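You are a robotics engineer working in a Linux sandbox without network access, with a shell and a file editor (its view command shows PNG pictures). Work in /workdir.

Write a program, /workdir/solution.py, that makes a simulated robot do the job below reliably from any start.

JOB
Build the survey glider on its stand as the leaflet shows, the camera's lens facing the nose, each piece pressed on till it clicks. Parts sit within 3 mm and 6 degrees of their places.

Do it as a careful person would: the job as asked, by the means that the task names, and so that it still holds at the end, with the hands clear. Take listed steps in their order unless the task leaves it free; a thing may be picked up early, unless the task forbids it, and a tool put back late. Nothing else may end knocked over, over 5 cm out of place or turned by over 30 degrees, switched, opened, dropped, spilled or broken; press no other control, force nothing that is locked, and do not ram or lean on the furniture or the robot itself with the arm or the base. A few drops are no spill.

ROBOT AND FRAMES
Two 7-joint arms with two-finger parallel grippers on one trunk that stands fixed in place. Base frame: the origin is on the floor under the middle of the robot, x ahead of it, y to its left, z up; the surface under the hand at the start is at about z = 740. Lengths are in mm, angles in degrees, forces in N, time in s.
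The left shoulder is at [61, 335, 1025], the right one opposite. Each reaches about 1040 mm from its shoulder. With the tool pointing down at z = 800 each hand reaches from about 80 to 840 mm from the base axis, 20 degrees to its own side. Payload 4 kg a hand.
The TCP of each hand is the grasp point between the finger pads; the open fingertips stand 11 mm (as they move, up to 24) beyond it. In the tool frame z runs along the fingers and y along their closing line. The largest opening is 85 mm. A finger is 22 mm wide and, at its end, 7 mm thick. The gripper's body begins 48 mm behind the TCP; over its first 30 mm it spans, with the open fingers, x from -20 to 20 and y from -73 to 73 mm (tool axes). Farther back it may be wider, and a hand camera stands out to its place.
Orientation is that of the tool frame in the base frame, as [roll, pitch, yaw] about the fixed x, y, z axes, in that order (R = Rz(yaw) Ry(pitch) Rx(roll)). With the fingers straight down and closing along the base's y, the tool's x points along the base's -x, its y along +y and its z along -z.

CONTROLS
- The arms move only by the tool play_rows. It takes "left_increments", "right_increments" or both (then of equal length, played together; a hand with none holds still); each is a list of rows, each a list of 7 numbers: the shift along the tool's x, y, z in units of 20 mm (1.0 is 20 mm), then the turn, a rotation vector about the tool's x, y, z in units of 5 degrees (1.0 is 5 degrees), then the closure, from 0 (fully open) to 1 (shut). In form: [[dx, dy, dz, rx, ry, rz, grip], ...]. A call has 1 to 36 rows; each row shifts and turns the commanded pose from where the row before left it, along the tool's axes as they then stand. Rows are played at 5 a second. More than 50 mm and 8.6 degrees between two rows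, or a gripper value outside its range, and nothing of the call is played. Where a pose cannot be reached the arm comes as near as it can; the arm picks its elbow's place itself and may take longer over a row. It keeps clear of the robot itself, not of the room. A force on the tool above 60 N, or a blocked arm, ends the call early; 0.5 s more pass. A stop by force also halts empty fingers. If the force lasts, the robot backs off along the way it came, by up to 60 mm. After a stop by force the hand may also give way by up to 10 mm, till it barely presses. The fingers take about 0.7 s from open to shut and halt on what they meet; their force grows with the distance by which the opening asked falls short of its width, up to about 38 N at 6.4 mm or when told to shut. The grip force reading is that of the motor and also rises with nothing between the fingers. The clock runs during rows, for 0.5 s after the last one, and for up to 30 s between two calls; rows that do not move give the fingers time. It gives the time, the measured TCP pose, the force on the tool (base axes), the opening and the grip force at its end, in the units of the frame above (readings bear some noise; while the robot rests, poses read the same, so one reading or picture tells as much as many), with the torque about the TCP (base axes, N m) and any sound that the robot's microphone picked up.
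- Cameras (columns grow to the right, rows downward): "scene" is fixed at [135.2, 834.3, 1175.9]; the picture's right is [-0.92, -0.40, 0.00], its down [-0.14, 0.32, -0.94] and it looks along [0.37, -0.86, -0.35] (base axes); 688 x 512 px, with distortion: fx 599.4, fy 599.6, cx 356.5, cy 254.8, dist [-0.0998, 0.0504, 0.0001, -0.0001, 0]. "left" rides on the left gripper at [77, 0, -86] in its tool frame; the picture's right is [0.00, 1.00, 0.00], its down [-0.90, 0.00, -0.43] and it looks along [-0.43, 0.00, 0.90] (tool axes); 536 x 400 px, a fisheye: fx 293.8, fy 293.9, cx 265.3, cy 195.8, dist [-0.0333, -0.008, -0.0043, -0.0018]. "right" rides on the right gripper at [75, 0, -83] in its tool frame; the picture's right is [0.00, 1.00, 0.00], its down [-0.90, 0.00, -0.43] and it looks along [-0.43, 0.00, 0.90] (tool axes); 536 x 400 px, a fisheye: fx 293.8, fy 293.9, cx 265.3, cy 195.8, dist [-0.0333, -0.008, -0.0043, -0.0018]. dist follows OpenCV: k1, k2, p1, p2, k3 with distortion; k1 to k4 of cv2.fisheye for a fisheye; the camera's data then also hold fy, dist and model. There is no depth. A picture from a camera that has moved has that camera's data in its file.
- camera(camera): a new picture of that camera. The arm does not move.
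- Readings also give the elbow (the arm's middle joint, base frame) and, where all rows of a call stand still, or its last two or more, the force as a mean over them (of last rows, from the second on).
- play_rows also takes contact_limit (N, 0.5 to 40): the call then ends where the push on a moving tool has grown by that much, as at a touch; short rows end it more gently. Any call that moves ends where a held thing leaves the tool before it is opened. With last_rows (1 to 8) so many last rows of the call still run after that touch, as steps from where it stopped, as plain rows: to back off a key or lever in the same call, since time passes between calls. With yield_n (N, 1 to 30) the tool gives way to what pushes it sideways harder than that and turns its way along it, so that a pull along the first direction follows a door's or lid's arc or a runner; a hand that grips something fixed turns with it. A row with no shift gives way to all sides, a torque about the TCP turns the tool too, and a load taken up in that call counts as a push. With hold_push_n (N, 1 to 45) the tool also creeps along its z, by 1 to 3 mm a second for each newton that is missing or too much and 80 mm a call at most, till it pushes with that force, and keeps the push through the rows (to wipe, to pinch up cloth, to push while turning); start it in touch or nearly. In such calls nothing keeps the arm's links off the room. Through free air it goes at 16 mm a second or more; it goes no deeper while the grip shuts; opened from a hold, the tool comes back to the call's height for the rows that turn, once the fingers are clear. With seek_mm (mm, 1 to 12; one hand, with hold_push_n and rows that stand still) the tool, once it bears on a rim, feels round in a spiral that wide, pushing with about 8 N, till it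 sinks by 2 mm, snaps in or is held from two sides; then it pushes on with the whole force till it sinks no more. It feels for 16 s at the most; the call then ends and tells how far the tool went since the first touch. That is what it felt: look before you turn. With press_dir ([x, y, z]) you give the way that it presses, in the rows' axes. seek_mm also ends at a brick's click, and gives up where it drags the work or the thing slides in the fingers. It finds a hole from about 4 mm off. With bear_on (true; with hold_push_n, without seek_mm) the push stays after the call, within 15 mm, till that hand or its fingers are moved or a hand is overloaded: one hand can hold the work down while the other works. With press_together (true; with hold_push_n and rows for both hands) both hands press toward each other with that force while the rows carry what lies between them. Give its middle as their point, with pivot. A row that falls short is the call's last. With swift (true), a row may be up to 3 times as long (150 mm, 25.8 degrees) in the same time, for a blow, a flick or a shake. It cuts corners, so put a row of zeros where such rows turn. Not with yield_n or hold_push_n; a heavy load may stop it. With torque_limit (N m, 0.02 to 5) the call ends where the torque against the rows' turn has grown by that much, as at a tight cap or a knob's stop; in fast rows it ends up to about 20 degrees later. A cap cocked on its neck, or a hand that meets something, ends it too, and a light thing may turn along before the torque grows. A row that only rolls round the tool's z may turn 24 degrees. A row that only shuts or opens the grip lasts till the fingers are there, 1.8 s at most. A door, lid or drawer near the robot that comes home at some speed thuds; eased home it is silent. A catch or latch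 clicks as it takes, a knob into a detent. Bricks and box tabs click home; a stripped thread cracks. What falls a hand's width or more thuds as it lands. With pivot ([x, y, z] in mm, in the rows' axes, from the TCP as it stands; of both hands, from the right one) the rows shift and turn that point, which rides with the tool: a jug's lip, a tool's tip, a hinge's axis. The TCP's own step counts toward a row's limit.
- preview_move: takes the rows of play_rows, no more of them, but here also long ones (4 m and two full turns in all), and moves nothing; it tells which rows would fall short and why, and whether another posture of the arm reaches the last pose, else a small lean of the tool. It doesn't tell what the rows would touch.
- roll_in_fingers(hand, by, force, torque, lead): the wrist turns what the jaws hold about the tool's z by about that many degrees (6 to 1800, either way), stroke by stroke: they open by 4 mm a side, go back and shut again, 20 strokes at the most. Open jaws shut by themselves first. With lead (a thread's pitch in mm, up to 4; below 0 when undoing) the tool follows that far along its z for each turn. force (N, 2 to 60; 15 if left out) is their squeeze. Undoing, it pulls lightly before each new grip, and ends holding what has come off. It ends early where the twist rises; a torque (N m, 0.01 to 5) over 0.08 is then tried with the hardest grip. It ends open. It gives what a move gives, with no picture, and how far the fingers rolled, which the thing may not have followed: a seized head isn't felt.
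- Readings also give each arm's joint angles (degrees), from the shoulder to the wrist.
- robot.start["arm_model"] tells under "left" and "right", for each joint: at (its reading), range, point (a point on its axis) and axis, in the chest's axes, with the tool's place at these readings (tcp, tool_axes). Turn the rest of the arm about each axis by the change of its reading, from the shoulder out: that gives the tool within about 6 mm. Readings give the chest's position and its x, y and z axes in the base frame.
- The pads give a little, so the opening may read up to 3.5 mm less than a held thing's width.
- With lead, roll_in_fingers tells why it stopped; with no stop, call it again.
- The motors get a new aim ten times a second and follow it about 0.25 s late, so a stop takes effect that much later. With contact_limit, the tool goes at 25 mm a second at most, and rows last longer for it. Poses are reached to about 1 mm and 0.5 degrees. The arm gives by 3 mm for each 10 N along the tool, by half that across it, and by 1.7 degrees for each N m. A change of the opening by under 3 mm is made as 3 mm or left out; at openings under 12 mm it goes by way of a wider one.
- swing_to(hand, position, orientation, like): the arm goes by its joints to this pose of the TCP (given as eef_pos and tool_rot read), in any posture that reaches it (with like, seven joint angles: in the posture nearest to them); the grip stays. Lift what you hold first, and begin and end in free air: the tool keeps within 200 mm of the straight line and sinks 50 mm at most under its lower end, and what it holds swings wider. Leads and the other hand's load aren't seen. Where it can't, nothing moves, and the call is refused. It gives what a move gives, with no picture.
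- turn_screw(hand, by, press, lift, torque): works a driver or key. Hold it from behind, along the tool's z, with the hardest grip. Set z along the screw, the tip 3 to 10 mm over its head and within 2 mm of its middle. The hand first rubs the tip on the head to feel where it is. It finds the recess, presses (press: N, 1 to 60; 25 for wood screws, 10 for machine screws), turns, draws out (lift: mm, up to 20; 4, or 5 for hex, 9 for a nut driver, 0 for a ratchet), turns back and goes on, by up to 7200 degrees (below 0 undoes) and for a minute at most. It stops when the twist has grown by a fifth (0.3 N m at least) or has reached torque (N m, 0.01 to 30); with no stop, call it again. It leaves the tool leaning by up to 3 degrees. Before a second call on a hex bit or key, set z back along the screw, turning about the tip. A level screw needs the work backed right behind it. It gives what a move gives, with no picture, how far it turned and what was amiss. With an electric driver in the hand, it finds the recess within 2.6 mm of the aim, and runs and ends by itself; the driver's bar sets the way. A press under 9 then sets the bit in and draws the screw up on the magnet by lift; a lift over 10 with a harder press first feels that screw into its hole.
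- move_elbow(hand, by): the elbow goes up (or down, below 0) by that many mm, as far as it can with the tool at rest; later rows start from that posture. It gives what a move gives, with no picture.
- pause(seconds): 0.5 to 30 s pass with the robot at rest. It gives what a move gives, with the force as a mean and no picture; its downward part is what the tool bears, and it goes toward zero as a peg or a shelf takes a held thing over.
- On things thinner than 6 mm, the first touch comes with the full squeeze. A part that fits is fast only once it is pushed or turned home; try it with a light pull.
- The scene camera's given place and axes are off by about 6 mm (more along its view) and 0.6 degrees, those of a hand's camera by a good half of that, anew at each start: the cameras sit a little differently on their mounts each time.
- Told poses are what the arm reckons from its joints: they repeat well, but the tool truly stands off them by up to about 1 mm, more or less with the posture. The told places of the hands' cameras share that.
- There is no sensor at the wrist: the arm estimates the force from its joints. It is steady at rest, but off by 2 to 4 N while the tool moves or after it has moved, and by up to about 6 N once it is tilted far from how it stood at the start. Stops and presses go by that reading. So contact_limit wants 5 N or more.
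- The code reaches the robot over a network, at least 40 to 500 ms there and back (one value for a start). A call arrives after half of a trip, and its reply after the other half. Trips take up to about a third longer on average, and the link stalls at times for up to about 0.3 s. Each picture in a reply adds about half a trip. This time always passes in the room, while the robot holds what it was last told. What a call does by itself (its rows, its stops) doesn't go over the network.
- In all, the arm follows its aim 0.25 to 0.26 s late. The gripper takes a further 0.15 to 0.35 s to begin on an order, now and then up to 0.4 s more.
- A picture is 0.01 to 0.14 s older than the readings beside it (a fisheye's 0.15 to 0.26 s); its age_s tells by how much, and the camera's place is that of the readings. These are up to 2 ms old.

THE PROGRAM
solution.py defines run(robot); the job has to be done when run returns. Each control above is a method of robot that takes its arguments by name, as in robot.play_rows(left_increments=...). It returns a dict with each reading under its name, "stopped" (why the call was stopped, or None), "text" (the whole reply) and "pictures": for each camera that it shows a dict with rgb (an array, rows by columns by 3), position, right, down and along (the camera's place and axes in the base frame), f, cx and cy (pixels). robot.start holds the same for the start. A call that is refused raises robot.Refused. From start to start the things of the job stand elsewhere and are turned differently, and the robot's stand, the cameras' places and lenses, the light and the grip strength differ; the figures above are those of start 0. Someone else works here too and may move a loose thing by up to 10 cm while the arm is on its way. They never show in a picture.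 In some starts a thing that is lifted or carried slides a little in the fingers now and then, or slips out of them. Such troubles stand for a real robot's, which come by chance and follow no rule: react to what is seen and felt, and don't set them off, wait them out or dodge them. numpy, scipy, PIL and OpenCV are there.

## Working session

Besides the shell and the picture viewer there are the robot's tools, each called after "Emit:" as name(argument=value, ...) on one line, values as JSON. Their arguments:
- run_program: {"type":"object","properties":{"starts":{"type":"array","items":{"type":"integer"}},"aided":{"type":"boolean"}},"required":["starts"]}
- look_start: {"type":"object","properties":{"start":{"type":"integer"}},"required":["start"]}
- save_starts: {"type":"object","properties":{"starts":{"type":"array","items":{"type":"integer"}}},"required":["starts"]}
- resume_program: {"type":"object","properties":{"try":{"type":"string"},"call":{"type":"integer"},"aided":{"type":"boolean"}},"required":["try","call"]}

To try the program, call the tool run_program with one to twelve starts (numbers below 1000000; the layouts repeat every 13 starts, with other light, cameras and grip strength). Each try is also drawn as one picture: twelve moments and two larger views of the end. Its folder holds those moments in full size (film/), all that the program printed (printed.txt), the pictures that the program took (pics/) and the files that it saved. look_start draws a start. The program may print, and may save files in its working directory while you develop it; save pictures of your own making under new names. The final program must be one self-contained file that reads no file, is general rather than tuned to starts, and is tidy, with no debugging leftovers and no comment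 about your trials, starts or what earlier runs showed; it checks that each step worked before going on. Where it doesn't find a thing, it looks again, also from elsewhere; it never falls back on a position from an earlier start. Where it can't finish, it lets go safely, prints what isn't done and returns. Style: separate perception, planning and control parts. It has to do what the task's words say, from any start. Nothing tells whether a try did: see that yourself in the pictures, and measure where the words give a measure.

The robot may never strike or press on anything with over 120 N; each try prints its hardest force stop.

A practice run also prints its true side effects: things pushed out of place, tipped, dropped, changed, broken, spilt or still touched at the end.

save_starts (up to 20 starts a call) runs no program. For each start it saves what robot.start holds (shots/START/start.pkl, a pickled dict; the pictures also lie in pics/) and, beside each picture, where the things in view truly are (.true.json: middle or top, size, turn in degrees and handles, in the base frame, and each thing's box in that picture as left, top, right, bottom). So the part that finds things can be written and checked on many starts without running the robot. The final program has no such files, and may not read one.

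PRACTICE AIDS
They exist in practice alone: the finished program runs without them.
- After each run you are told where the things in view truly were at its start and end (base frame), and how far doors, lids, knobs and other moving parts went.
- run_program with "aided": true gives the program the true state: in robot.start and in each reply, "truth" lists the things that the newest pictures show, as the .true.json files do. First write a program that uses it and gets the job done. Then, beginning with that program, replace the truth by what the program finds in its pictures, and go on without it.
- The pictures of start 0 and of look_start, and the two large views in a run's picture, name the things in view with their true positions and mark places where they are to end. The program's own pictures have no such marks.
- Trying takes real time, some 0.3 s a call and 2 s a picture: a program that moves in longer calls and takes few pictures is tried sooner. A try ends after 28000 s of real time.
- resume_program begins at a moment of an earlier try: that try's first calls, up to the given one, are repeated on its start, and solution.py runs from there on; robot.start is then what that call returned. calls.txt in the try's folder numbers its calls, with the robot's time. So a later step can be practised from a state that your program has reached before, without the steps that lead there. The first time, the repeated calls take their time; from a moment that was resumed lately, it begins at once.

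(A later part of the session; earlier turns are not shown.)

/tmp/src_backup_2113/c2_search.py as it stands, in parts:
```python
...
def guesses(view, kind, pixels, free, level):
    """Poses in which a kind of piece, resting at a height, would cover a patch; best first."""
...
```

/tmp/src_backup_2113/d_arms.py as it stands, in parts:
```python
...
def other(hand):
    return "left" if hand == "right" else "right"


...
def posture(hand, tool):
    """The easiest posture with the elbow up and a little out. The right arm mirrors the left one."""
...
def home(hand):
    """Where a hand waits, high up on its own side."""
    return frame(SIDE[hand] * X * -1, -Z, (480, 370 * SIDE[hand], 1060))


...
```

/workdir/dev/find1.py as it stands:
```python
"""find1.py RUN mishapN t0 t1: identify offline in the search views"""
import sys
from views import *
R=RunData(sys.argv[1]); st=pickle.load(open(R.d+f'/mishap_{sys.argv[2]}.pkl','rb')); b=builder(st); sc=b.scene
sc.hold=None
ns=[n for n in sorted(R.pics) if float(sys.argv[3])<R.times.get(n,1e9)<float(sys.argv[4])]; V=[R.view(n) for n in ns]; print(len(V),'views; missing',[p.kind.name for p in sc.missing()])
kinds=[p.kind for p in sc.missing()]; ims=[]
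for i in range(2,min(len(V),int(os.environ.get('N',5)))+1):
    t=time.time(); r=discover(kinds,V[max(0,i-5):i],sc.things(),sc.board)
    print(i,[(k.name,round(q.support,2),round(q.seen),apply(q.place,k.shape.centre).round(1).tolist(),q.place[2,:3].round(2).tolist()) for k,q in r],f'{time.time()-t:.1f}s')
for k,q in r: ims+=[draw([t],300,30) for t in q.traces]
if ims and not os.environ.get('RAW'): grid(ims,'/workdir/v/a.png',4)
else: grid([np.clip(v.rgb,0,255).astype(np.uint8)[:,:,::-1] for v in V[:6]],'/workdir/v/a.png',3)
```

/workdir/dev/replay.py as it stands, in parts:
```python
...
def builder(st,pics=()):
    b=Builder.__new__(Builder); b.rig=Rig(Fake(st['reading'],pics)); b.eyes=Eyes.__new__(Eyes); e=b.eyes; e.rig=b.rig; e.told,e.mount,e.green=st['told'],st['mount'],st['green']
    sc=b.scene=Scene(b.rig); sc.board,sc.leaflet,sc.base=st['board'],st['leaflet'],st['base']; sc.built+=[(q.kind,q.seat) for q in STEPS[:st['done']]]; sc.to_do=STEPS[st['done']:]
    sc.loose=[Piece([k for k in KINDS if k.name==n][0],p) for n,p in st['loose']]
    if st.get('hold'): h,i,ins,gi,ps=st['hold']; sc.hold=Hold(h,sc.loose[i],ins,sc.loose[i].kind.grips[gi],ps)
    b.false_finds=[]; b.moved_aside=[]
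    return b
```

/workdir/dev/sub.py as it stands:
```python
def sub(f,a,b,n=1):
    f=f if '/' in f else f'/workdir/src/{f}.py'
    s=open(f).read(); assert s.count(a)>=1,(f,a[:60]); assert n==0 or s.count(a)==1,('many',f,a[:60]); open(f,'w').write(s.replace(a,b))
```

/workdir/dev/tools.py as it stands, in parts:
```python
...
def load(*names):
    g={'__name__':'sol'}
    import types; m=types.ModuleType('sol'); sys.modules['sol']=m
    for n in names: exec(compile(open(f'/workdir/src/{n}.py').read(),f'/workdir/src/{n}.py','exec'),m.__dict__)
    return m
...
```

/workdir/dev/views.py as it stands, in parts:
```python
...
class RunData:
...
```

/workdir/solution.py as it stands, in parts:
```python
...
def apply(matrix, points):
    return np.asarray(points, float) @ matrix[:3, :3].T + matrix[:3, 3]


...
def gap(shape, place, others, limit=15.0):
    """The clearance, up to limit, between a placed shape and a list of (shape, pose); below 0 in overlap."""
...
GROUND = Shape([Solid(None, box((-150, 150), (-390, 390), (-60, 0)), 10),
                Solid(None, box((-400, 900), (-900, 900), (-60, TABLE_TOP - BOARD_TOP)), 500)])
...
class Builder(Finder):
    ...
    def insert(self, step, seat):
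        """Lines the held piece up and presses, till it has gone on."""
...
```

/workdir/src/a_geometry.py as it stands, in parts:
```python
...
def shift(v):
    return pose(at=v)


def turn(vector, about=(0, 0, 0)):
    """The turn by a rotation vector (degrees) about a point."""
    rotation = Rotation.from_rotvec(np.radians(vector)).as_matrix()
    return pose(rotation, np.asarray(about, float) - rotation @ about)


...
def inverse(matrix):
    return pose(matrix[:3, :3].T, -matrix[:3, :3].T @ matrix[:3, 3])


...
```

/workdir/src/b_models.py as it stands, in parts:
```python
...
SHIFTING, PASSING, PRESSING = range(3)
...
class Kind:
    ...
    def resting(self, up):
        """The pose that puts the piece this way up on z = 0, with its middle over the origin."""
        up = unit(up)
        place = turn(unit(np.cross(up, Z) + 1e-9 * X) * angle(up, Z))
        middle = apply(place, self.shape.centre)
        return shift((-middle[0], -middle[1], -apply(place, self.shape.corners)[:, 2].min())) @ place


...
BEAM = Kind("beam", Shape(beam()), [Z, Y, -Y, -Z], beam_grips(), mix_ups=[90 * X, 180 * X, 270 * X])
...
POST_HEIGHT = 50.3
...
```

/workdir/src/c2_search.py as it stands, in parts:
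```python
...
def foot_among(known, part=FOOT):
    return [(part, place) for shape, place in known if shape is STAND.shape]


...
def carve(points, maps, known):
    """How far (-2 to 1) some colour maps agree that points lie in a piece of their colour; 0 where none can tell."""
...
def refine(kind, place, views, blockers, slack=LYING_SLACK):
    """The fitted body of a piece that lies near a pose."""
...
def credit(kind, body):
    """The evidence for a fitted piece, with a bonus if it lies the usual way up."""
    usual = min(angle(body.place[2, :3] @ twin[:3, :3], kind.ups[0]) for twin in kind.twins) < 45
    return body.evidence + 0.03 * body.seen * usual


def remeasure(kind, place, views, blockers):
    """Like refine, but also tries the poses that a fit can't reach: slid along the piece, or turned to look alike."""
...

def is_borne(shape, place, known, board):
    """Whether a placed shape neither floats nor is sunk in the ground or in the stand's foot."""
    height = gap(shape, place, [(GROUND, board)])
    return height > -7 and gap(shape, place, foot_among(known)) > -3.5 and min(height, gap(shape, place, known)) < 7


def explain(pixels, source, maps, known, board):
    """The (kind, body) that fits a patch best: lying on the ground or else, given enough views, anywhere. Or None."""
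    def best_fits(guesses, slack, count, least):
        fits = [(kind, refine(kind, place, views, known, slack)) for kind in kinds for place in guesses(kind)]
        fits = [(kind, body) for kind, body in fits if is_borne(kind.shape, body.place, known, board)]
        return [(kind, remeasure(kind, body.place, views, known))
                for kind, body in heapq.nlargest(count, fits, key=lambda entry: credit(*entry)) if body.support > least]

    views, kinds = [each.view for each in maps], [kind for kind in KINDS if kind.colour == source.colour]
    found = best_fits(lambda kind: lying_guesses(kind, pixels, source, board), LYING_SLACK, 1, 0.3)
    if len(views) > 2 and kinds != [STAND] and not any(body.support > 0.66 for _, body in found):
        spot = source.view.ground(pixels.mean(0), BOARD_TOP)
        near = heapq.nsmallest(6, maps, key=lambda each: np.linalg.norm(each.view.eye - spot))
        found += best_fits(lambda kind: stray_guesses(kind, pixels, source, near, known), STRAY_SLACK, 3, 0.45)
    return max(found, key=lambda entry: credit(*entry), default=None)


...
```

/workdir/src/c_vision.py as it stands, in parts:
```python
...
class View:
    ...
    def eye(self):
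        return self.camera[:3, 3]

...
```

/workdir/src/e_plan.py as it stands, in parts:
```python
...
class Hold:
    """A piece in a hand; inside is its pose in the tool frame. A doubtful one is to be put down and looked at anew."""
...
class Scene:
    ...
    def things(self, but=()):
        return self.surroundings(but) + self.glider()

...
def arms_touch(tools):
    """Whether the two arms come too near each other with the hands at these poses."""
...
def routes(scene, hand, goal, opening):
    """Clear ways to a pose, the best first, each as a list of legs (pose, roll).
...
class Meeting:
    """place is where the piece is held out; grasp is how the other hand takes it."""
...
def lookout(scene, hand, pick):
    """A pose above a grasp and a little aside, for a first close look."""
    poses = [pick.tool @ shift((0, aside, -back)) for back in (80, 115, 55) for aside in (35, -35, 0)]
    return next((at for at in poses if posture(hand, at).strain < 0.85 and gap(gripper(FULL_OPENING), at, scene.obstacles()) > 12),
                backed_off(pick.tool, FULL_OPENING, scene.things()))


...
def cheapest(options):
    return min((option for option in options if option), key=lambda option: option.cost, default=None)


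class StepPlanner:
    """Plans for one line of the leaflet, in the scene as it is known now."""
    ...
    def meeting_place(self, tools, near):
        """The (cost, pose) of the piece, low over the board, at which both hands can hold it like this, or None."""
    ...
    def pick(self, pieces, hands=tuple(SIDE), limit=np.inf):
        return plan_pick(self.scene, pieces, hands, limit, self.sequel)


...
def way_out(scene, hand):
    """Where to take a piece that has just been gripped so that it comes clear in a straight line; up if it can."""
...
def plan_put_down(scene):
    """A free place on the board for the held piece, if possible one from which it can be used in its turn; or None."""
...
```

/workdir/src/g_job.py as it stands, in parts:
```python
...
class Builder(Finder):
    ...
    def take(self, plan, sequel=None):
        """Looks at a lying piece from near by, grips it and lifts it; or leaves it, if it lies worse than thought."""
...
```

```bash
cd /workdir; python3 - <<'EOF'
import sys; sys.path.insert(0,'dev')
from sub import sub
s=open('src/c2_search.py').read()
a=s.index('def is_borne('); b=s.index('    views, kinds = [each.view')
s=s[:a]+'''def is_plausible(kind, place, maps, known, board):
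    """Whether a piece would be on its colour there, neither floating nor sunk in the ground or in the stand's foot."""
    height = gap(kind.shape, place, [(GROUND, board)])
    return (height > -7 and gap(kind.shape, place, foot_among(known)) > -3.5
            and min(height, gap(kind.shape, place, known)) < 7
            and carve(apply(place, kind.core)[None], maps, known).mean() > 0.1)


def explain(pixels, source, maps, known, board):
    """The (kind, body) that fits a patch best: lying on the ground or else, given enough views, anywhere. Or None."""
    def best_fits(guesses, slack, count, least):
        fits = [(kind, refine(kind, place, views, known, slack)) for kind in kinds for place in guesses(kind)]
        fits = ((kind, remeasure(kind, body.place, views, known))
                for kind, body in sorted(fits, key=lambda entry: -credit(*entry))[:count + 2] if body.support > least)
        return list(itertools.islice((f for f in fits if is_plausible(f[0], f[1].place, maps, known, board)), count))

'''+s[b:]
open('src/c2_search.py','w').write(s)
EOF
cd dev;  for a in "022_start9 d0 98 170" "022_start3 d2 299 352" "022_start7 d4 571 900" "022_start4 d0 83 96" "021_start41 1 67 155"; do echo $a; python3 find1.py $a; done; cd ..; python3 dev/surv3.py 020_start31; ls -ld --time-style=full-iso runs/02[012]_*/solution.py runs/021_*/printed.txt | awk '{print $7,$9}' | cut -c1-8,19- | sort | tail -20
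```

```text
022_start9 d0 98 170
5 views; missing ['beam']
2 [] 3.7s
3 [('beam', 0.63, 1493, [448.1, -14.5, 818.3], [0.0, -0.33, -0.95])] 6.3s
4 [('beam', 0.68, 2510, [448.3, -14.3, 819.4], [0.0, -0.44, 0.9])] 9.0s
5 [('beam', 0.68, 2510, [448.3, -14.3, 819.4], [0.0, -0.44, 0.9])] 9.0s
022_start3 d2 299 352
9 views; missing ['long pin']
2 [] 0.3s
3 [('long pin', 0.73, 159, [458.1, -8.5, 822.4], [-0.02, -0.03, -1.0])] 1.3s
4 [('long pin', 0.65, 202, [457.6, -9.5, 826.1], [-0.03, -0.01, -1.0])] 2.0s
5 [('long pin', 0.65, 202, [457.6, -9.5, 826.1], [-0.03, -0.01, -1.0])] 2.4s
022_start7 d4 571 900
18 views; missing ['long pin']
2 [] 0.9s
3 [('long pin', 0.81, 200, [456.9, -28.1, 839.1], [-0.1, -0.03, 0.99])] 1.6s
4 [('long pin', 0.8, 250, [456.8, -28.0, 839.5], [0.03, -0.11, 0.99])] 1.9s
5 [('long pin', 0.8, 250, [456.8, -28.0, 839.5], [0.03, -0.11, 0.99])] 2.1s
022_start4 d0 83 96
2 views; missing ['beam']
2 [('beam', 0.75, 929, [526.0, -16.2, 762.2], [0.0, 1.0, 0.04])] 1.6s
021_start41 1 67 155
16 views; missing ['beam']
2 [('beam', 0.79, 1007, [670.0, 9.2, 768.8], [-0.0, 0.01, 1.0])] 1.6s
3 [('beam', 0.8, 1557, [670.0, 9.0, 769.0], [-0.0, -0.03, 1.0])] 2.1s
4 [('beam', 0.79, 2115, [670.2, 9.3, 768.8], [-0.0, -0.02, 1.0])] 2.7s
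5 [('beam', 0.79, 2115, [670.2, 9.3, 768.8], [-0.0, -0.02, 1.0])] 2.7s
020_start31 86s [] sta 0.82/0.8/0.7 red 0.89/0.8/0.7 tai 0.87/0.6/0.6 gre 0.89/0.6/0.6 bea 0.75/0.8/0.7 fin 0.85/0.8/0.8 win 0.95/0.8/0.8 cam 0.86/0.6/0.5 can 0.79/0.8/0.7 lon 0.90/0.9/0.8 lon 0.73/0.6/0.7 lon 0.76/0.4/0.4 lon 0.92/0.3/0.3 sho 0.93/0.6/0.5 sho 0.51/0.3/0.3 sho 0.51/0.5/0.4 sho 0.60/0.5/0.5
18:35:20 runs/020_start34/solution.py
18:35:22 runs/020_start31/solution.py
18:35:24 runs/020_start30/solution.py
19:46:25 runs/021_start23/solution.py
19:46:26 runs/021_start19/solution.py
19:46:26 runs/021_start39/solution.py
19:46:27 runs/021_start27/solution.py
19:47:01 runs/021_start38/solution.py
19:47:03 runs/021_start41/solution.py
19:50:41 runs/021_start41/printed.txt
20:03:54 runs/021_start27/printed.txt
20:25:12 runs/021_start39/printed.txt
20:26:09 runs/021_start19/printed.txt
20:26:25 runs/021_start38/printed.txt
20:27:27 runs/021_start23/printed.txt
20:31:59 runs/022_start3/solution.py
20:32:00 runs/022_start0/solution.py
20:32:00 runs/022_start4/solution.py
20:32:01 runs/022_start9/solution.py
20:32:49 runs/022_start7/solution.py
```

```bash
cd /workdir; sed -i 's/if len(views) > 2 and kinds != \[STAND\]/if len(views) > 3 and kinds != [STAND]/' src/c2_search.py; cat > dev/reach1.py <<'EOF'
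"""reach1.py RUN state kindname N: how often a piece lying near the glider can be taken"""
from views import *
R=RunData(sys.argv[1]); st=pickle.load(open(R.d+f'/state_{int(sys.argv[2]):02d}.pkl','rb')); b=builder(st); sc=b.scene
class Arms:
    def tool(s,h): return s.t.get(h,home(h))
    def opening(s,h): return s.o.get(h,85)
    def joints(s,h): return posture(h,s.tool(h)).joints
A=sc.arms=Arms(); A.t={};A.o={}
step=sc.to_do[0]; kind=step.kind; piece=[p for p in sc.loose if p.kind is kind][0]; rng=np.random.default_rng(1); n=0; out=[]
while n<int(sys.argv[3]):
    up=kind.ups[rng.integers(len(kind.ups))] if 'pin' not in kind.name else kind.ups[0]; rest=kind.resting(up); xy=rng.uniform((-130,-float(sys.argv[4])),(130,float(sys.argv[4]))); yaw=rng.uniform(0,360)
    place=sc.base@shift((*xy,-POST_HEIGHT))@turn(Z*yaw)@rest; things=sc.things(but=[piece])
    if gap(kind.shape,place,things)<0:
        place=shift(Z*9.4)@place
        if gap(kind.shape,place,things)<0 or abs(xy[0])>118 or abs(xy[1])>34: continue
    n+=1; piece.place=place; t=time.time(); p=StepPlanner(sc,step).pick([piece]); s=f'{xy.round()} yaw{yaw%180:.0f} z{place[2,3]:.0f} up{np.round(up)}'
    if p:
        lk=lookout(sc,p.hand,p); r=next(routes(sc,p.hand,lk,85),None); A.t={p.hand:p.tool}; A.o={p.hand:p.grasp.grip.width}; sc.hold=Hold(p.hand,piece,inverse(p.tool)@place,p.grasp.grip); piece.place=None
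        w=way_out(sc,p.hand); A.t={p.hand:w}; pd=''
        if p.grasp.grip.use==SHIFTING: q=plan_put_down(sc); pd=' putdown '+('NONE' if q is None else str(next(routes(sc,p.hand,shift(Z*20)@q@inverse(sc.hold.inside),p.grasp.grip.width),None) is not None))
        sc.hold=None; A.t={}; A.o={}
        print(s,f'c{p.cost:.1f} lean{p.grasp.family[1]} rise{(p.tool-place@p.grasp.tool)[2,3]:.0f} route{r is not None} out{(w-p.tool)[:3,3].round()}{pd} {time.time()-t:.0f}s',flush=True)
    else: print(s,'NONE',f'{time.time()-t:.0f}s',flush=True)
EOF
cd dev; (OMP_NUM_THREADS=1 python3 reach1.py 021_start38 3 24 45 > /tmp/s1.txt 2>&1 & OMP_NUM_THREADS=1 python3 reach1.py 021_start38 0 14 70 > /tmp/s2.txt 2>&1; wait); cat /tmp/s1.txt /tmp/s2.txt
```

```text
Still running in the background as job /tmp/bash_jobs.1000/99b7dde93808 (pid 20733).
```

```bash
cat /tmp/s1.txt /tmp/s2.txt; ls /tmp/bash_jobs.1000/99b7dde93808; ps aux | grep reach1 | head
```

```text
[117. -17.] yaw152 z766 up[ 0.  1. -0.] c4.2 lean10 rise0 routeTrue out[23. 39. 25.] 2s
[85. -8.] yaw18 z766 up[ 0.  1. -0.] c4.4 lean10 rise0 routeTrue out[-14.  43.  25.] 1s
[-44.  26.] yaw109 z766 up[ 0.  1. -0.] c11.2 lean20 rise0 routeTrue out[ 10. -44.  25.] putdown True 3s
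[-12. -33.] yaw145 z766 up[ 0.  1. -0.] c3.5 lean0 rise0 routeTrue out[ 0.  0. 30.] 1s
[-77. -21.] yaw90 z766 up[ 0.  1. -0.] c10.8 lean20 rise0 routeTrue out[ 0.  0. 60.] putdown True 1s
[-57.  -1.] yaw173 z766 up[ 0.  1. -0.] c4.5 lean20 rise0 routeTrue out[ -5. -45.  25.] 1s
[-58. -31.] yaw169 z766 up[ 0.  1. -0.] c8.9 lean10 rise0 routeTrue out[ 9. 44. 25.] putdown True 1s
[72. 10.] yaw150 z766 up[ 0.  1. -0.] c4.9 lean-20 rise0 routeTrue out[-22. -39.  25.] 1s
[-114.   13.] yaw127 z765 up[ 0.  1. -0.] c9.6 lean10 rise0 routeTrue out[ 0.  0. 30.] putdown True 3s
[ 24. -22.] yaw122 z766 up[ 0.  1. -0.] c18.3 lean-44 rise0 routeTrue out[-23.  39.  25.] putdown True 4s
[2. 1.] yaw91 z766 up[ 0.  1. -0.] c13.6 lean-32 rise0 routeTrue out[  4. -45.  25.] putdown True 5s
[-92.  29.] yaw66 z766 up[ 0.  1. -0.] c9.6 lean0 rise0 routeTrue out[ 39. -23.  25.] putdown True 3s
[ 75. -28.] yaw109 z766 up[ 0.  1. -0.] c11.4 lean10 rise0 routeTrue out[ 0.  0. 60.] putdown True 4s
[57. 30.] yaw101 z766 up[ 0.  1. -0.] c10.2 lean-20 rise0 routeTrue out[ 0.  0. 60.] putdown True 3s
[-66.  24.] yaw76 z765 up[ 0.  1. -0.] c11.8 lean-20 rise0 routeTrue out[-15. -43.  25.] putdown True 2s
[ 50. -29.] yaw143 z766 up[ 0.  1. -0.] c3.8 lean10 rise0 routeTrue out[29. 34. 25.] 2s
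[59. 14.] yaw155 z766 up[ 0.  1. -0.] c10.0 lean-10 rise0 routeTrue out[-18. -41.  25.] putdown True 5s
[-41.   4.] yaw71 z766 up[ 0.  1. -0.] c33.0 lean-44 rise0 routeTrue out[-16. -42.  25.] putdown True 2s
[-111.  -22.] yaw95 z766 up[ 0.  1. -0.] c9.8 lean0 rise0 routeTrue out[ 0.  0. 30.] putdown True 1s
[ 51. -33.] yaw135 z766 up[ 0.  1. -0.] c3.9 lean10 rise0 routeTrue out[33. 30. 25.] 2s
[-21.  15.] yaw164 z766 up[ 0.  1. -0.] c9.4 lean0 rise0 routeTrue out[ -8. -44.  25.] putdown True 4s
[22. 31.] yaw82 z766 up[ 0.  1. -0.] c10.0 lean-10 rise0 routeTrue out[ 0.  0. 30.] putdown True 4s
[-35.  -5.] yaw132 z766 up[ 0.  1. -0.] NONE 1s
[-101.  -27.] yaw102 z766 up[ 0.  1. -0.] c4.0 lean0 rise0 routeTrue out[ 0.  0. 30.] 1s
[ 10. -24.] yaw104 z768 up[0. 1. 0.] c3.5 lean0 rise0 routeTrue out[ 0.  0. 30.] 1s
[58.  6.] yaw100 z768 up[0. 1. 0.] c3.9 lean10 rise0 routeTrue out[ 0.  0. 30.] 1s
[94. 53.] yaw170 z749 up[0. 0. 1.] c6.3 lean0 rise8 routeTrue out[ 0.  0. 30.] 1s
[-32. -26.] yaw69 z777 up[-0. -0. -1.] c4.3 lean0 rise0 routeTrue out[ 0.  0. 30.] 155s
[-32. -11.] yaw59 z767 up[0. 1. 0.] c4.3 lean0 rise0 routeTrue out[ 0.  0. 30.] 2s
[-35.  -7.] yaw132 z767 up[0. 1. 0.] c4.2 lean0 rise0 routeTrue out[ 0.  0. 30.] 1s
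[-49.  11.] yaw170 z758 up[0. 0. 1.] c1.8 lean0 rise0 routeTrue out[ 0.  0. 45.] 1s
[109.  27.] yaw0 z778 up[-0. -0. -1.] c4.4 lean0 rise0 routeTrue out[ 0.  0. 30.] 193s
[-26. -29.] yaw125 z777 up[-0. -0. -1.] c4.4 lean0 rise0 routeTrue out[ 0.  0. 30.] 91s
[33. 27.] yaw8 z777 up[-0. -0. -1.] c5.1 lean0 rise0 routeTrue out[ 0.  0. 30.] 112s
[ 37. -17.] yaw137 z758 up[0. 0. 1.] c1.7 lean0 rise0 routeTrue out[ 0.  0. 30.] 0s
[ 16. -16.] yaw105 z768 up[0. 1. 0.] c3.5 lean0 rise0 routeTrue out[ 0.  0. 30.] 1s
[45. 10.] yaw57 z777 up[-0. -0. -1.] c5.0 lean0 rise0 routeTrue out[ 0.  0. 30.] 142s
[118. -48.] yaw4 z749 up[0. 0. 1.] c1.4 lean0 rise0 routeTrue out[ 0.  0. 30.] 0s
pid
rc
stderr
stdout
waiter
agent    20761  0.0  0.0   4320  2664 ?        S    22:01   0:00 grep reach1
```

```bash
cd /workdir/dev; cat > /tmp/p.py <<'EOF'
import sys; sys.path.insert(0,'/workdir/dev')
from views import *
import cProfile,pstats
R=RunData('021_start38'); st=pickle.load(open(R.d+f'/state_00.pkl','rb')); b=builder(st); sc=b.scene
piece=[p for p in sc.loose if p.kind is BEAM][0]; piece.place=sc.base@shift((-26,-29,-POST_HEIGHT+9.4))@turn(Z*125)@BEAM.resting(-Z)
pr=cProfile.Profile(); pr.enable(); p=StepPlanner(sc,sc.to_do[0]).pick([piece]); pr.disable(); print(p.cost); pstats.Stats(pr).sort_stats('cumtime').print_stats(14)
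EOF
OMP_NUM_THREADS=1 timeout 500 python3 /tmp/p.py | cut -c1-140
```

```text
4.3754629231914155
         372940557 function calls (372534554 primitive calls) in 194.530 seconds

   Ordered by: cumulative time
   List reduced from 216 to 14 due to restriction <14>

   ncalls  tottime  percall  cumtime  percall filename:lineno(function)
        1    0.000    0.000  194.585  194.585 /workdir/src/e_plan.py:331(pick)
        1    0.001    0.001  194.585  194.585 /workdir/src/e_plan.py:375(plan_pick)
       19    0.000    0.000  194.222   10.222 /workdir/src/e_plan.py:322(sequel)
       19    0.017    0.001  194.222   10.222 /workdir/src/e_plan.py:281(meeting)
      242    4.344    0.018  193.406    0.799 /workdir/src/e_plan.py:297(meeting_place)
   322541   15.610    0.000  169.587    0.001 /workdir/src/d_arms.py:32(posture)
  2257787    7.719    0.000   84.126    0.000 /workdir/src/d_arms.py:19(signed_angles)
  2260443    5.211    0.000   14.891    0.000 /workdir/src/a_geometry.py:29(unit)
    10922    2.487    0.000    9.520    0.001 /workdir/src/a_geometry.py:142(gap)
     7269    0.006    0.000    8.846    0.001 {built-in method builtins.all}
```

```bash
cd /workdir; sed -i 's/np\.cross(/cross(/g' src/*.py; python3 - <<'EOF'
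import sys; sys.path.insert(0,'dev')
from sub import sub
sub('a_geometry','''    return v / np.maximum(np.linalg.norm(v, axis=-1, keepdims=True), 1e-12)
''','''    return v / np.maximum(np.sqrt((v * v).sum(-1, keepdims=True)), 1e-12)


def cross(a, b):
    """Like np.cross, but much faster on small arrays."""
    a, b = np.asarray(a, float), np.asarray(b, float)
    return a.take(NEXT, -1) * b.take(LAST, -1) - a.take(LAST, -1) * b.take(NEXT, -1)
''')
sub('a_geometry','''X, Y, Z = np.eye(3)
''','''X, Y, Z = np.eye(3)
NEXT, LAST = np.array([1, 2, 0]), np.array([2, 0, 1])
''')
sub('e_plan','''                spot = self.meeting_place({giver: giving, other(giver): grasp.tool}, near)
                best = cheapest([best, spot and Meeting(cost + (6 - room) / 4 + spot[0], spot[1], grasp)])
''','''                cost += (6 - room) / 4
                tools, limit = {giver: giving, other(giver): grasp.tool}, best.cost - cost if best else np.inf
                if spot := self.meeting_place(tools, near, limit):
                    best = Meeting(cost + spot[0], spot[1], grasp)
''')
sub('e_plan','''    def meeting_place(self, tools, near):
        """The (cost, pose) of the piece, low over the board, at which both hands can hold it like this, or None."""''','''    def meeting_place(self, tools, near, limit):
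        """The (cost, pose) of the piece, low over the board, at which both hands can hold it like this.

        None if there is none that costs less than the limit.
        """''')
sub('e_plan','''            if best and cost > best[0] - 0.15:
                break
''','''            if cost > limit - 0.15:
                break
''')
sub('e_plan','''            if strain > 0.8 or best and cost > best[0] or arms_touch(held):''','''            if strain > 0.8 or cost > limit or arms_touch(held):''')
sub('e_plan','''                best = cost, place
''','''                best, limit = (cost, place), cost
''')
EOF
cd dev; OMP_NUM_THREADS=1 timeout 500 python3 /tmp/p.py | cut -c1-140 | head -18; grep -n "cross" ../src/*.py | grep -v "cross(" | head
```

```text
4.3754629231914155
         56187040 function calls (55957839 primitive calls) in 48.842 seconds

   Ordered by: cumulative time
   List reduced from 216 to 14 due to restriction <14>

   ncalls  tottime  percall  cumtime  percall filename:lineno(function)
        1    0.000    0.000   48.868   48.868 /workdir/src/e_plan.py:336(pick)
        1    0.001    0.001   48.868   48.868 /workdir/src/e_plan.py:380(plan_pick)
       19    0.000    0.000   48.556    2.556 /workdir/src/e_plan.py:327(sequel)
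       19    0.015    0.001   48.555    2.556 /workdir/src/e_plan.py:281(meeting)
      242    2.512    0.010   47.838    0.198 /workdir/src/e_plan.py:299(meeting_place)
   184462    7.890    0.000   36.812    0.000 /workdir/src/d_arms.py:32(posture)
  1291234    3.559    0.000   13.112    0.000 /workdir/src/d_arms.py:19(signed_angles)
  2029962    5.763    0.000    9.559    0.000 /workdir/src/a_geometry.py:35(cross)
  1293890    3.541    0.000    5.600    0.000 /workdir/src/a_geometry.py:30(unit)
  3896312    1.101    0.000    5.566    0.000 {method 'sum' of 'numpy.ndarray' objects}
  4405891    4.625    0.000    4.625    0.000 {method 'reduce' of 'numpy.ufunc' objects}
../src/a_geometry.py:36:    """Like np.cross, but much faster on small arrays."""
../src/c2_search.py:54:    across, up = np.meshgrid(np.linspace(-1.15, 1.15, 17), np.linspace(-0.15, 1.15, 11))
../src/c2_search.py:55:    points = np.stack([148 * up, 210 * across, 8 + 257 * up], -1).reshape(-1, 3)
../src/c2_search.py:56:    sign = np.where((np.abs(across) < 1) & (up > 0) & (up < 1), 1.0, -1.0).ravel()
../src/c_vision.py:177:    """Unit vectors across the line of sight that point out of a solid at points of its outline."""
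../src/c_vision.py:212:        """Looks across the outline, up to reach pixels, for the edge where the body's colour ends."""
../src/c_vision.py:236:        """How the outline moves across itself for a shift of the body and for a turn about a point (base axes)."""
../src/e_plan.py:153:    """Poses from which a hand's camera sees a point from the side, across the other camera's sight; best first."""
```

```bash
cd /workdir && ls && wc -l src/* && ls dev && cat dev/build.py && cat dev/exp_drop.py && cat dev/hooks.py
```

```text
dev
pics
runs
shots
solution.py
src
start0
v
   201 src/a_geometry.py
   293 src/b_models.py
   316 src/c2_search.py
    89 src/c3_measure.py
   293 src/c_vision.py
   114 src/d_arms.py
   463 src/e_plan.py
   157 src/f_control.py
   506 src/g_job.py
  2432 total
ba.py
ba_show.py
backups
base.py
build.py
cal1.py
cal2.py
cal3.py
cam.py
cl.py
cmp.py
colstat.py
crops.py
dbg1.py
dbg2.py
depth.py
det1.py
det2.py
elb.py
exp9.py
exp_drop.py
fb.py
find1.py
gaps.py
grip1.py
held1.py
hooks.py
hover.py
lay.py
lg.py
ov.py
plan1.py
plan2.py
pm.py
prof1.py
reach1.py
replay.py
rest1.py
rest2.py
sheet.py
snd.py
st.py
stray1.py
sub.py
sup.py
surv.py
surv2.py
surv3.py
tools.py
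views.py
wid.py
"""build.py [final] | [until N] [state FILE]"""
import sys
names=['a_geometry','b_models','c_vision','c2_search','c3_measure','d_arms','e_plan','f_control','g_job']
s=''.join(open(f'/workdir/src/{n}.py').read() for n in names)
import re
s=re.sub(r'\n{2,}# =====',r'\n\n\n# =====',s)
a=sys.argv[1:]
if 'final' not in a:
    until=int(a[a.index('until')+1]) if 'until' in a else None
    state=open(a[a.index('state')+1],'rb').read() if 'state' in a else None
    s+=f'\n_UNTIL={until}\n_STATE={state!r}\n'+open('/workdir/dev/hooks.py').read()
if 'exp' in a: s+=open(a[a.index('exp')+1]).read()
open('/workdir/solution.py','w').write(s); compile(s,'solution.py','exec'); print(len(s.split('\n')),'lines')

_DROPPED=set(); _w0=Builder.watch; _RNG=[None]
def _watch(s,hand,point):
    H=s.scene.hold; step=s.scene.to_do[0]; rig=s.rig
    if _RNG[0] is None: _RNG[0]=np.random.default_rng(int(abs(s.scene.board[0,3]*1e4)))
    if H and step not in _DROPPED and STEPS.index(step) in _DROPS:
        _DROPPED.add(step)
        for _ in range(30):
            a=_RNG[0].uniform(0,6.28); r=_RNG[0].uniform(0,45); tool=shift((r*np.cos(a),r*np.sin(a),3))@rig.tool(H.hand)
            if all(gap(sh,pl,s.scene.obstacles()+s.scene.hand(hand))>3 for T in between(rig.tool(H.hand),tool,8,5) for sh,pl in s.scene.hand(H.hand,T)): rig.move(H.hand,tool,15); break
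        _log('  DROP',step.name,_p(inverse(s.scene.base)@rig.tool(H.hand)@H.inside)); rig.set_opening(H.hand,H.grip.width+16); rig.play(H.hand,rig.still(H.hand,8)); s.placing=None; _MIS[0]=0
        _pk.dump(_state(s),open(f'mishap_d{STEPS.index(step)}.pkl','wb'))
        raise Slip('dropped on purpose')
    return _w0(s,hand,point)
Builder.watch=_watch


# ---- DEV HOOKS ----
import pickle as _pk, time as _tm, traceback as _tb, os as _os
_LOG=open('log.txt','w'); _N=[0]; _B=[None]; _FITS=[]; _NF=[0]
def _log(*a): print(f"{_B[0].rig.reading['t']:6.1f}" if _B[0] else '',*a,file=_LOG,flush=True)
def _p(T): return f"{np.round(T[:3,3],1).tolist()}"
def _draw(traces,px=300,pad=14):
    traces=[t for t in traces if len(t.points)]
    if not traces: return np.zeros((px,px,3),np.uint8)
    v=traces[0].view; U=traces[0].pixels(); c=(U.min(0)+U.max(0))/2; half=max(45,(U.max(0)-U.min(0)).max()/2+pad+(25 if len(traces)>1 else 0)); s=px/2/half
    M=np.array([[s,0,px/2-s*c[0]],[0,s,px/2-s*c[1]]])
    im=cv2.warpAffine(v.rgb,M,(px,px),flags=cv2.INTER_CUBIC); im=(255*np.clip(im/260,0,1)**.75).astype(np.uint8)[:,:,::-1].copy()
    for t in traces:
        for u,e,w in zip(t.pixels(),t.edges,t.trust):
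            q=u*s+M[:,2]; cv2.circle(im,(int(q[0]*8),int(q[1]*8)),6,(255,0,255) if t is traces[0] else (255,160,0),-1,cv2.LINE_AA,3)
    return im
def _shot(tag,bodies):
    views=[]
    for t in bodies[0].traces or []:
        if t.view not in views: views.append(t.view)
    for v in views[-2:]:
        im=_draw([t for b in bodies for t in b.traces if t.view is v]); _N[0]+=1
        txt=f"{_N[0]} {tag} "+' '.join(f'{b.support:.2f}' for b in bodies)
        cv2.putText(im,txt,(4,14),0,.45,(0,0,0),3); cv2.putText(im,txt,(4,14),0,.45,(255,255,255),1)
        cv2.imwrite(f'ov_{_N[0]:04d}.jpg',im,[1,88])
    return _N[0]
_fit0=fit
def fit(bodies,*a,**k):
    _NF[0]+=1; _fit0(bodies,*a,**k); _FITS.append(list(bodies)); del _FITS[:-40]
def _wrap(cls,name,before=None,after=None):
    f=getattr(cls,name)
    def g(self,*a,**k):
        c=_tm.process_time(); st=before(self,*a,**k) if before else None
        try: r=f(self,*a,**k)
        except Exception as e:
            if not getattr(e,'_l',0): e._l=1; _log('  EXC',name,repr(e))
            if after and name.startswith('sight'): after(self,None,st,*a,**k)
            raise
        if after: after(self,r,st,*a,**k)
        return r
    setattr(cls,name,g)
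def _g(g): return f"{g.grip.tips}{'XYZ'[np.abs(g.grip.closing).argmax()]} lean{g.family[1]}"
def _mv(self,r,st,hand,goal,*a,**k):
    d=apart(self.tool(hand),goal); dj=np.abs(self.joints(hand)-posture(hand,self.tool(hand)).joints).max()
    if not r or self.reading['stopped'] or dj>75 or d[0]>2: _log('   move',hand,_p(goal),'off',np.round(d,1),'dj',round(dj),self.joints(hand).round().tolist(),(self.reading['stopped'] or '').split(';')[0][:90], [l for l in self.reading['text'].split('\n') if 'reach' in l or 'heard' in l])
_wrap(Rig,'move',after=_mv)
_wrap(Rig,'can_go',after=lambda s,r,st,h,legs:r or _log('   preview no',h,len(legs),_p(legs[-1][0]),_PV[0][:200]))
_PV=['']
_wrap(Builder,'watch',after=lambda s,r,st,h,p:_log('  watch',h,_p(s.rig.tool(h)),'eye',(apply(s.rig.tool(h),s.eyes.mount[h][:3,3])-p).round().tolist(),'setbacks',len(s.scene.setbacks)))
_wrap(Rig,'swing',after=lambda s,r,st,h,g:_log('   swing',h,r))
_play0=Rig.play
def _play(self,hand,rows,**o):
    t0=self.tool(hand)
    try: return _play0(self,hand,rows,**o)
    finally:
        R=self.reading; hl=[l for l in R['text'].split('\n') if 'heard' in l or 'since the first' in l]
        if 'hold_push_n' in o or o.get('contact_limit',0)>20: _log('   PRESS',o.get('hold_push_n'),o.get('seek_mm'),'moved',(self.tool(hand)[:3,3]-t0[:3,3]).round(1),'F',R[hand+'_contact_force'],'w',R[hand+'_grip_width'],hl,(R['stopped'] or '').split(': ',1)[-1].split(';')[0][:60])
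        elif hl or np.linalg.norm(R[hand+'_contact_force'])>9 or 'left the' in (R['stopped'] or ''): _log('   note',hand,_p(self.tool(hand)),'F',R[hand+'_contact_force'],'w',R[hand+'_grip_width'],hl,R['stopped'] or '')
Rig.play=_play
_wrap(Builder,'carry_out',before=lambda s,step:(_log('==',step.name,f'cpu {_tm.process_time():.0f}',f'mem {__import__("resource").getrusage(0).ru_maxrss//1000}'),_save(s)))
_wrap(Builder,'take',before=lambda s,p,q=None:_log(' take',p.hand,p.piece.kind.name,_p(p.piece.place),_g(p.grasp),f'c{p.cost:.1f} open{p.opening:.0f}','' if q else 'ASIDE'))
_wrap(Builder,'hand_over',before=lambda s,m:_log(' hand_over',_p(m.place),_g(m.grasp),f'c{m.cost:.1f}'))
_wrap(Builder,'put_down',before=lambda s:_log(' put_down'))
_wrap(Builder,'search',before=lambda s:_log(' search',[p.kind.name for p in s.scene.missing()]))
_wrap(Builder,'seat',before=lambda s,step,seat:_log(' seat',s.scene.hold.hand,_p(s.scene.base@seat)))
_wrap(Builder,'close_on',after=lambda s,r,st,h,k,t,w:_log('  closed',h,s.rig.opening(h),'for',w))
def _idf(s,r,st,views,least): 
    for p in st:
        _log('  found' if p.place is not None else '  not found',p.kind.name,_p(p.place) if p.place is not None else '',p.place[2,:3].round(2) if p.place is not None else '')
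_wrap(Builder,'identify',before=lambda s,*a:s.scene.missing(),after=_idf)
_rm0=remeasure; _RM=[]
def remeasure(kind,place,views,blockers):
    b=_rm0(kind,place,views,blockers); _RM.append((kind,place,b)); return b
_tr0=Builder.track
def _track(s,target,views):
    del _RM[:]
    try: _tr0(s,target,views)
    finally:
        if _RM:
            k,p,b=_RM[0]; n=_shot('track',[b]); _log(f'  track#{n}',' | '.join(f"{k.name} {b.support:.2f}/{support_in(b,views[-1]):.2f} d{(apply(b.place,k.shape.centre)-apply(p,k.shape.centre)).round(1).tolist()} a{apart(p,b.place)[1]:.0f}" for k,p,b in _RM[:4]))
Builder.track=_track
_hb0=held_body; _HB=[None]; _GB=[None]
def held_body(*a): n=_NF[0]; r=_hb0(*a); _HB[0]=r[0]; r[0].n=_NF[0]-n; return r
_rp0=is_reversed; _RP=['']
def is_reversed(body,*a):
    r=_rp0(body,*a); _RP[0]=f' flip{_FITS.pop()[0].evidence-body.evidence:.0f}'; return r
_gb0=glider_body
def glider_body(*a): _GB[0]=_gb0(*a); return _GB[0]
def _sh(s,r,st,*hands,with_glider=False):
    H=s.scene.hold; b=_HB[0]
    if b is None: _log('  held: glider lost',_GB[0].support,_shot('glider',[_GB[0]])); return
    bs=[b]
    if with_glider:
        g=copy.copy(_GB[0]); g.traces=[copy.copy(t) for t in g.traces]; bs.append(g)
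        for t,u in zip(g.traces,b.traces): t.view=u.view
    n=_shot('held',bs); d=H.inside@inverse(st[0]); x=''
    if with_glider and s.scene.base is not None:
        rel=inverse(s.scene.base)@b.place; x=f" G{g.support:.2f} d{(s.scene.base[:3,3]-st[1][:3,3]).round(1).tolist()} @{_p(rel)} tilt{angle(rel[:3,2],Z):.1f} yaw{np.degrees(np.arctan2(rel[1,0],rel[0,0])):.1f}"
    _log(f'  held#{n}',''.join(h[0] for h in hands),[round(support_in(b,t.view),2) for t in b.traces],f'n{b.n}',(apply(d,15*Z)-15*Z).round(1).tolist(),turn_between(np.eye(4),d).round(1).tolist(),x+_RP[0]); _RP[0]=''
def _shb(s,*a,**k): _HB[0]=None; return s.scene.hold.inside.copy(),s.scene.base
_wrap(Builder,'sight_held',before=_shb,after=_sh)
_sb0=seated_body
def seated_body(step,place,views,blockers):
    g=_GB[0]; b=_sb0(step,place,views,blockers); n=_shot('seated',[b,g]); _log(f'  seated#{n}',round(b.support,2),round(g.support,2),_p(inverse(place)@b.place),turn_between(place,b.place).round(1).tolist()); return b
def _state(s):
    sc=s.scene; H=sc.hold
    return dict(call=_CALLS[0],board=sc.board,leaflet=sc.leaflet,base=sc.base,done=len(STEPS)-len(sc.to_do),loose=[(p.kind.name,p.place) for p in sc.loose],told=s.eyes.told,mount=s.eyes.mount,green=s.eyes.green,aim=s.rig.aim,closure=s.rig.closure,
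        hold=H and (H.hand,sc.loose.index(H.piece),H.inside,[i for i,g in enumerate(H.piece.kind.grips) if g.tips==H.grip.tips and (g.closing==H.grip.closing).all()][0],H.passed),reading={k:v for k,v in s.rig.reading.items() if k!='pictures'})
_SF=open('sights.pkl','wb'); _PICS=[]
def _dumped(name):
    f=getattr(Builder,name)
    def g(s,*a,**k):
        st=_pk.dumps(_state(s)); n0=_N[0]; del _PICS[:]
        try: return f(s,*a,**k)
        finally: _pk.dump((name,n0+1,[STEPS.index(x) if isinstance(x,Step) else x for x in a],k,st,list(_PICS)),_SF); _SF.flush()
    setattr(Builder,name,g)
_dumped('sight_held'); _dumped('sight_seated')
_CALLS=[0]; _JF=open("calls.pkl","wb")
def _save(s):
    st=_state(s)
    _pk.dump(st,open(f'state_{st["done"]:02d}.pkl','wb')); _log('   state',st['done'],'call',_CALLS[0])
class _Counting:
    def __init__(s,r): s.__dict__['r']=r
    def __getattr__(s,n):
        f=getattr(s.r,n)
        if n in('play_rows','swing_to','camera','pause','preview_move','move_elbow'):
            def g(*a,**k):
                r=f(*a,**k); _CALLS[0]+=1
                if 'left_elbow' in r: _pk.dump((n,k,{q:v for q,v in r.items() if q!='pictures'}),_JF); _JF.flush()
                if n=='camera': _PICS.append({h:{**p,'rgb':cv2.imencode('.png',p['rgb'])[1]} for h,p in r['pictures'].items()})
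                if n=='preview_move': _PV[0]=r['text']
                if n=='move_elbow': _log('   elbow',k,r[k['hand']+'_joint angles'],r['stopped'] or '')
                return r
            return g
        return f
_init0=Builder.__init__
def _init(s,robot):
    if _STATE:
        st=_pk.loads(_STATE); _CALLS[0]=st['call']
        r=robot.play_rows(left_increments=[[0]*6+[st['closure']['left']]]); r['pictures']={h:robot.camera(camera=h)['pictures'][h] for h in SIDE}; robot.__dict__['start']=r
    _init0(s,robot); _B[0]=s
    if _STATE:
        sc=s.scene; sc.board,sc.leaflet,sc.base=st['board'],st['leaflet'],st['base']; sc.built+=[(q.kind,q.seat) for q in STEPS[:st['done']]]; sc.to_do=STEPS[st['done']:]
        sc.loose=[Piece([k for k in KINDS if k.name==n][0],p) for n,p in st['loose']]; s.eyes.told,s.eyes.mount,s.eyes.green=st['told'],st['mount'],st['green']; s.rig.aim,s.rig.closure=st['aim'],st['closure']; s.survey=lambda:None
        if st.get('hold'): h,i,ins,gi,ps=st['hold']; sc.hold=Hold(h,sc.loose[i],ins,sc.loose[i].kind.grips[gi],ps)
    if _UNTIL: s.scene.to_do=[q for q in s.scene.to_do]
Builder.__init__=_init
_co0=Builder.carry_out
def _co(s,step):
    if _UNTIL is not None and STEPS.index(step)>=_UNTIL: _save(s); raise GiveUp('dev stop')
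    return _co0(s,step)
Builder.carry_out=_co
_rc0=Builder.recover; _MIS=[0]
def _rc(s,m,**k):
    _MIS[0]+=1; _pk.dump(_state(s),open(f'mishap_{_MIS[0]}.pkl','wb'))
    if _MIS[0]>9: raise GiveUp('dev: too many mishaps')
    return _rc0(s,m,**k)
Builder.recover=_rc
_run0=run
def run(robot):
    try: _run0(_Counting(robot))
    except Exception: _tb.print_exc(file=_LOG); _LOG.flush(); raise
    _log('end cpu',round(_tm.process_time()))
```

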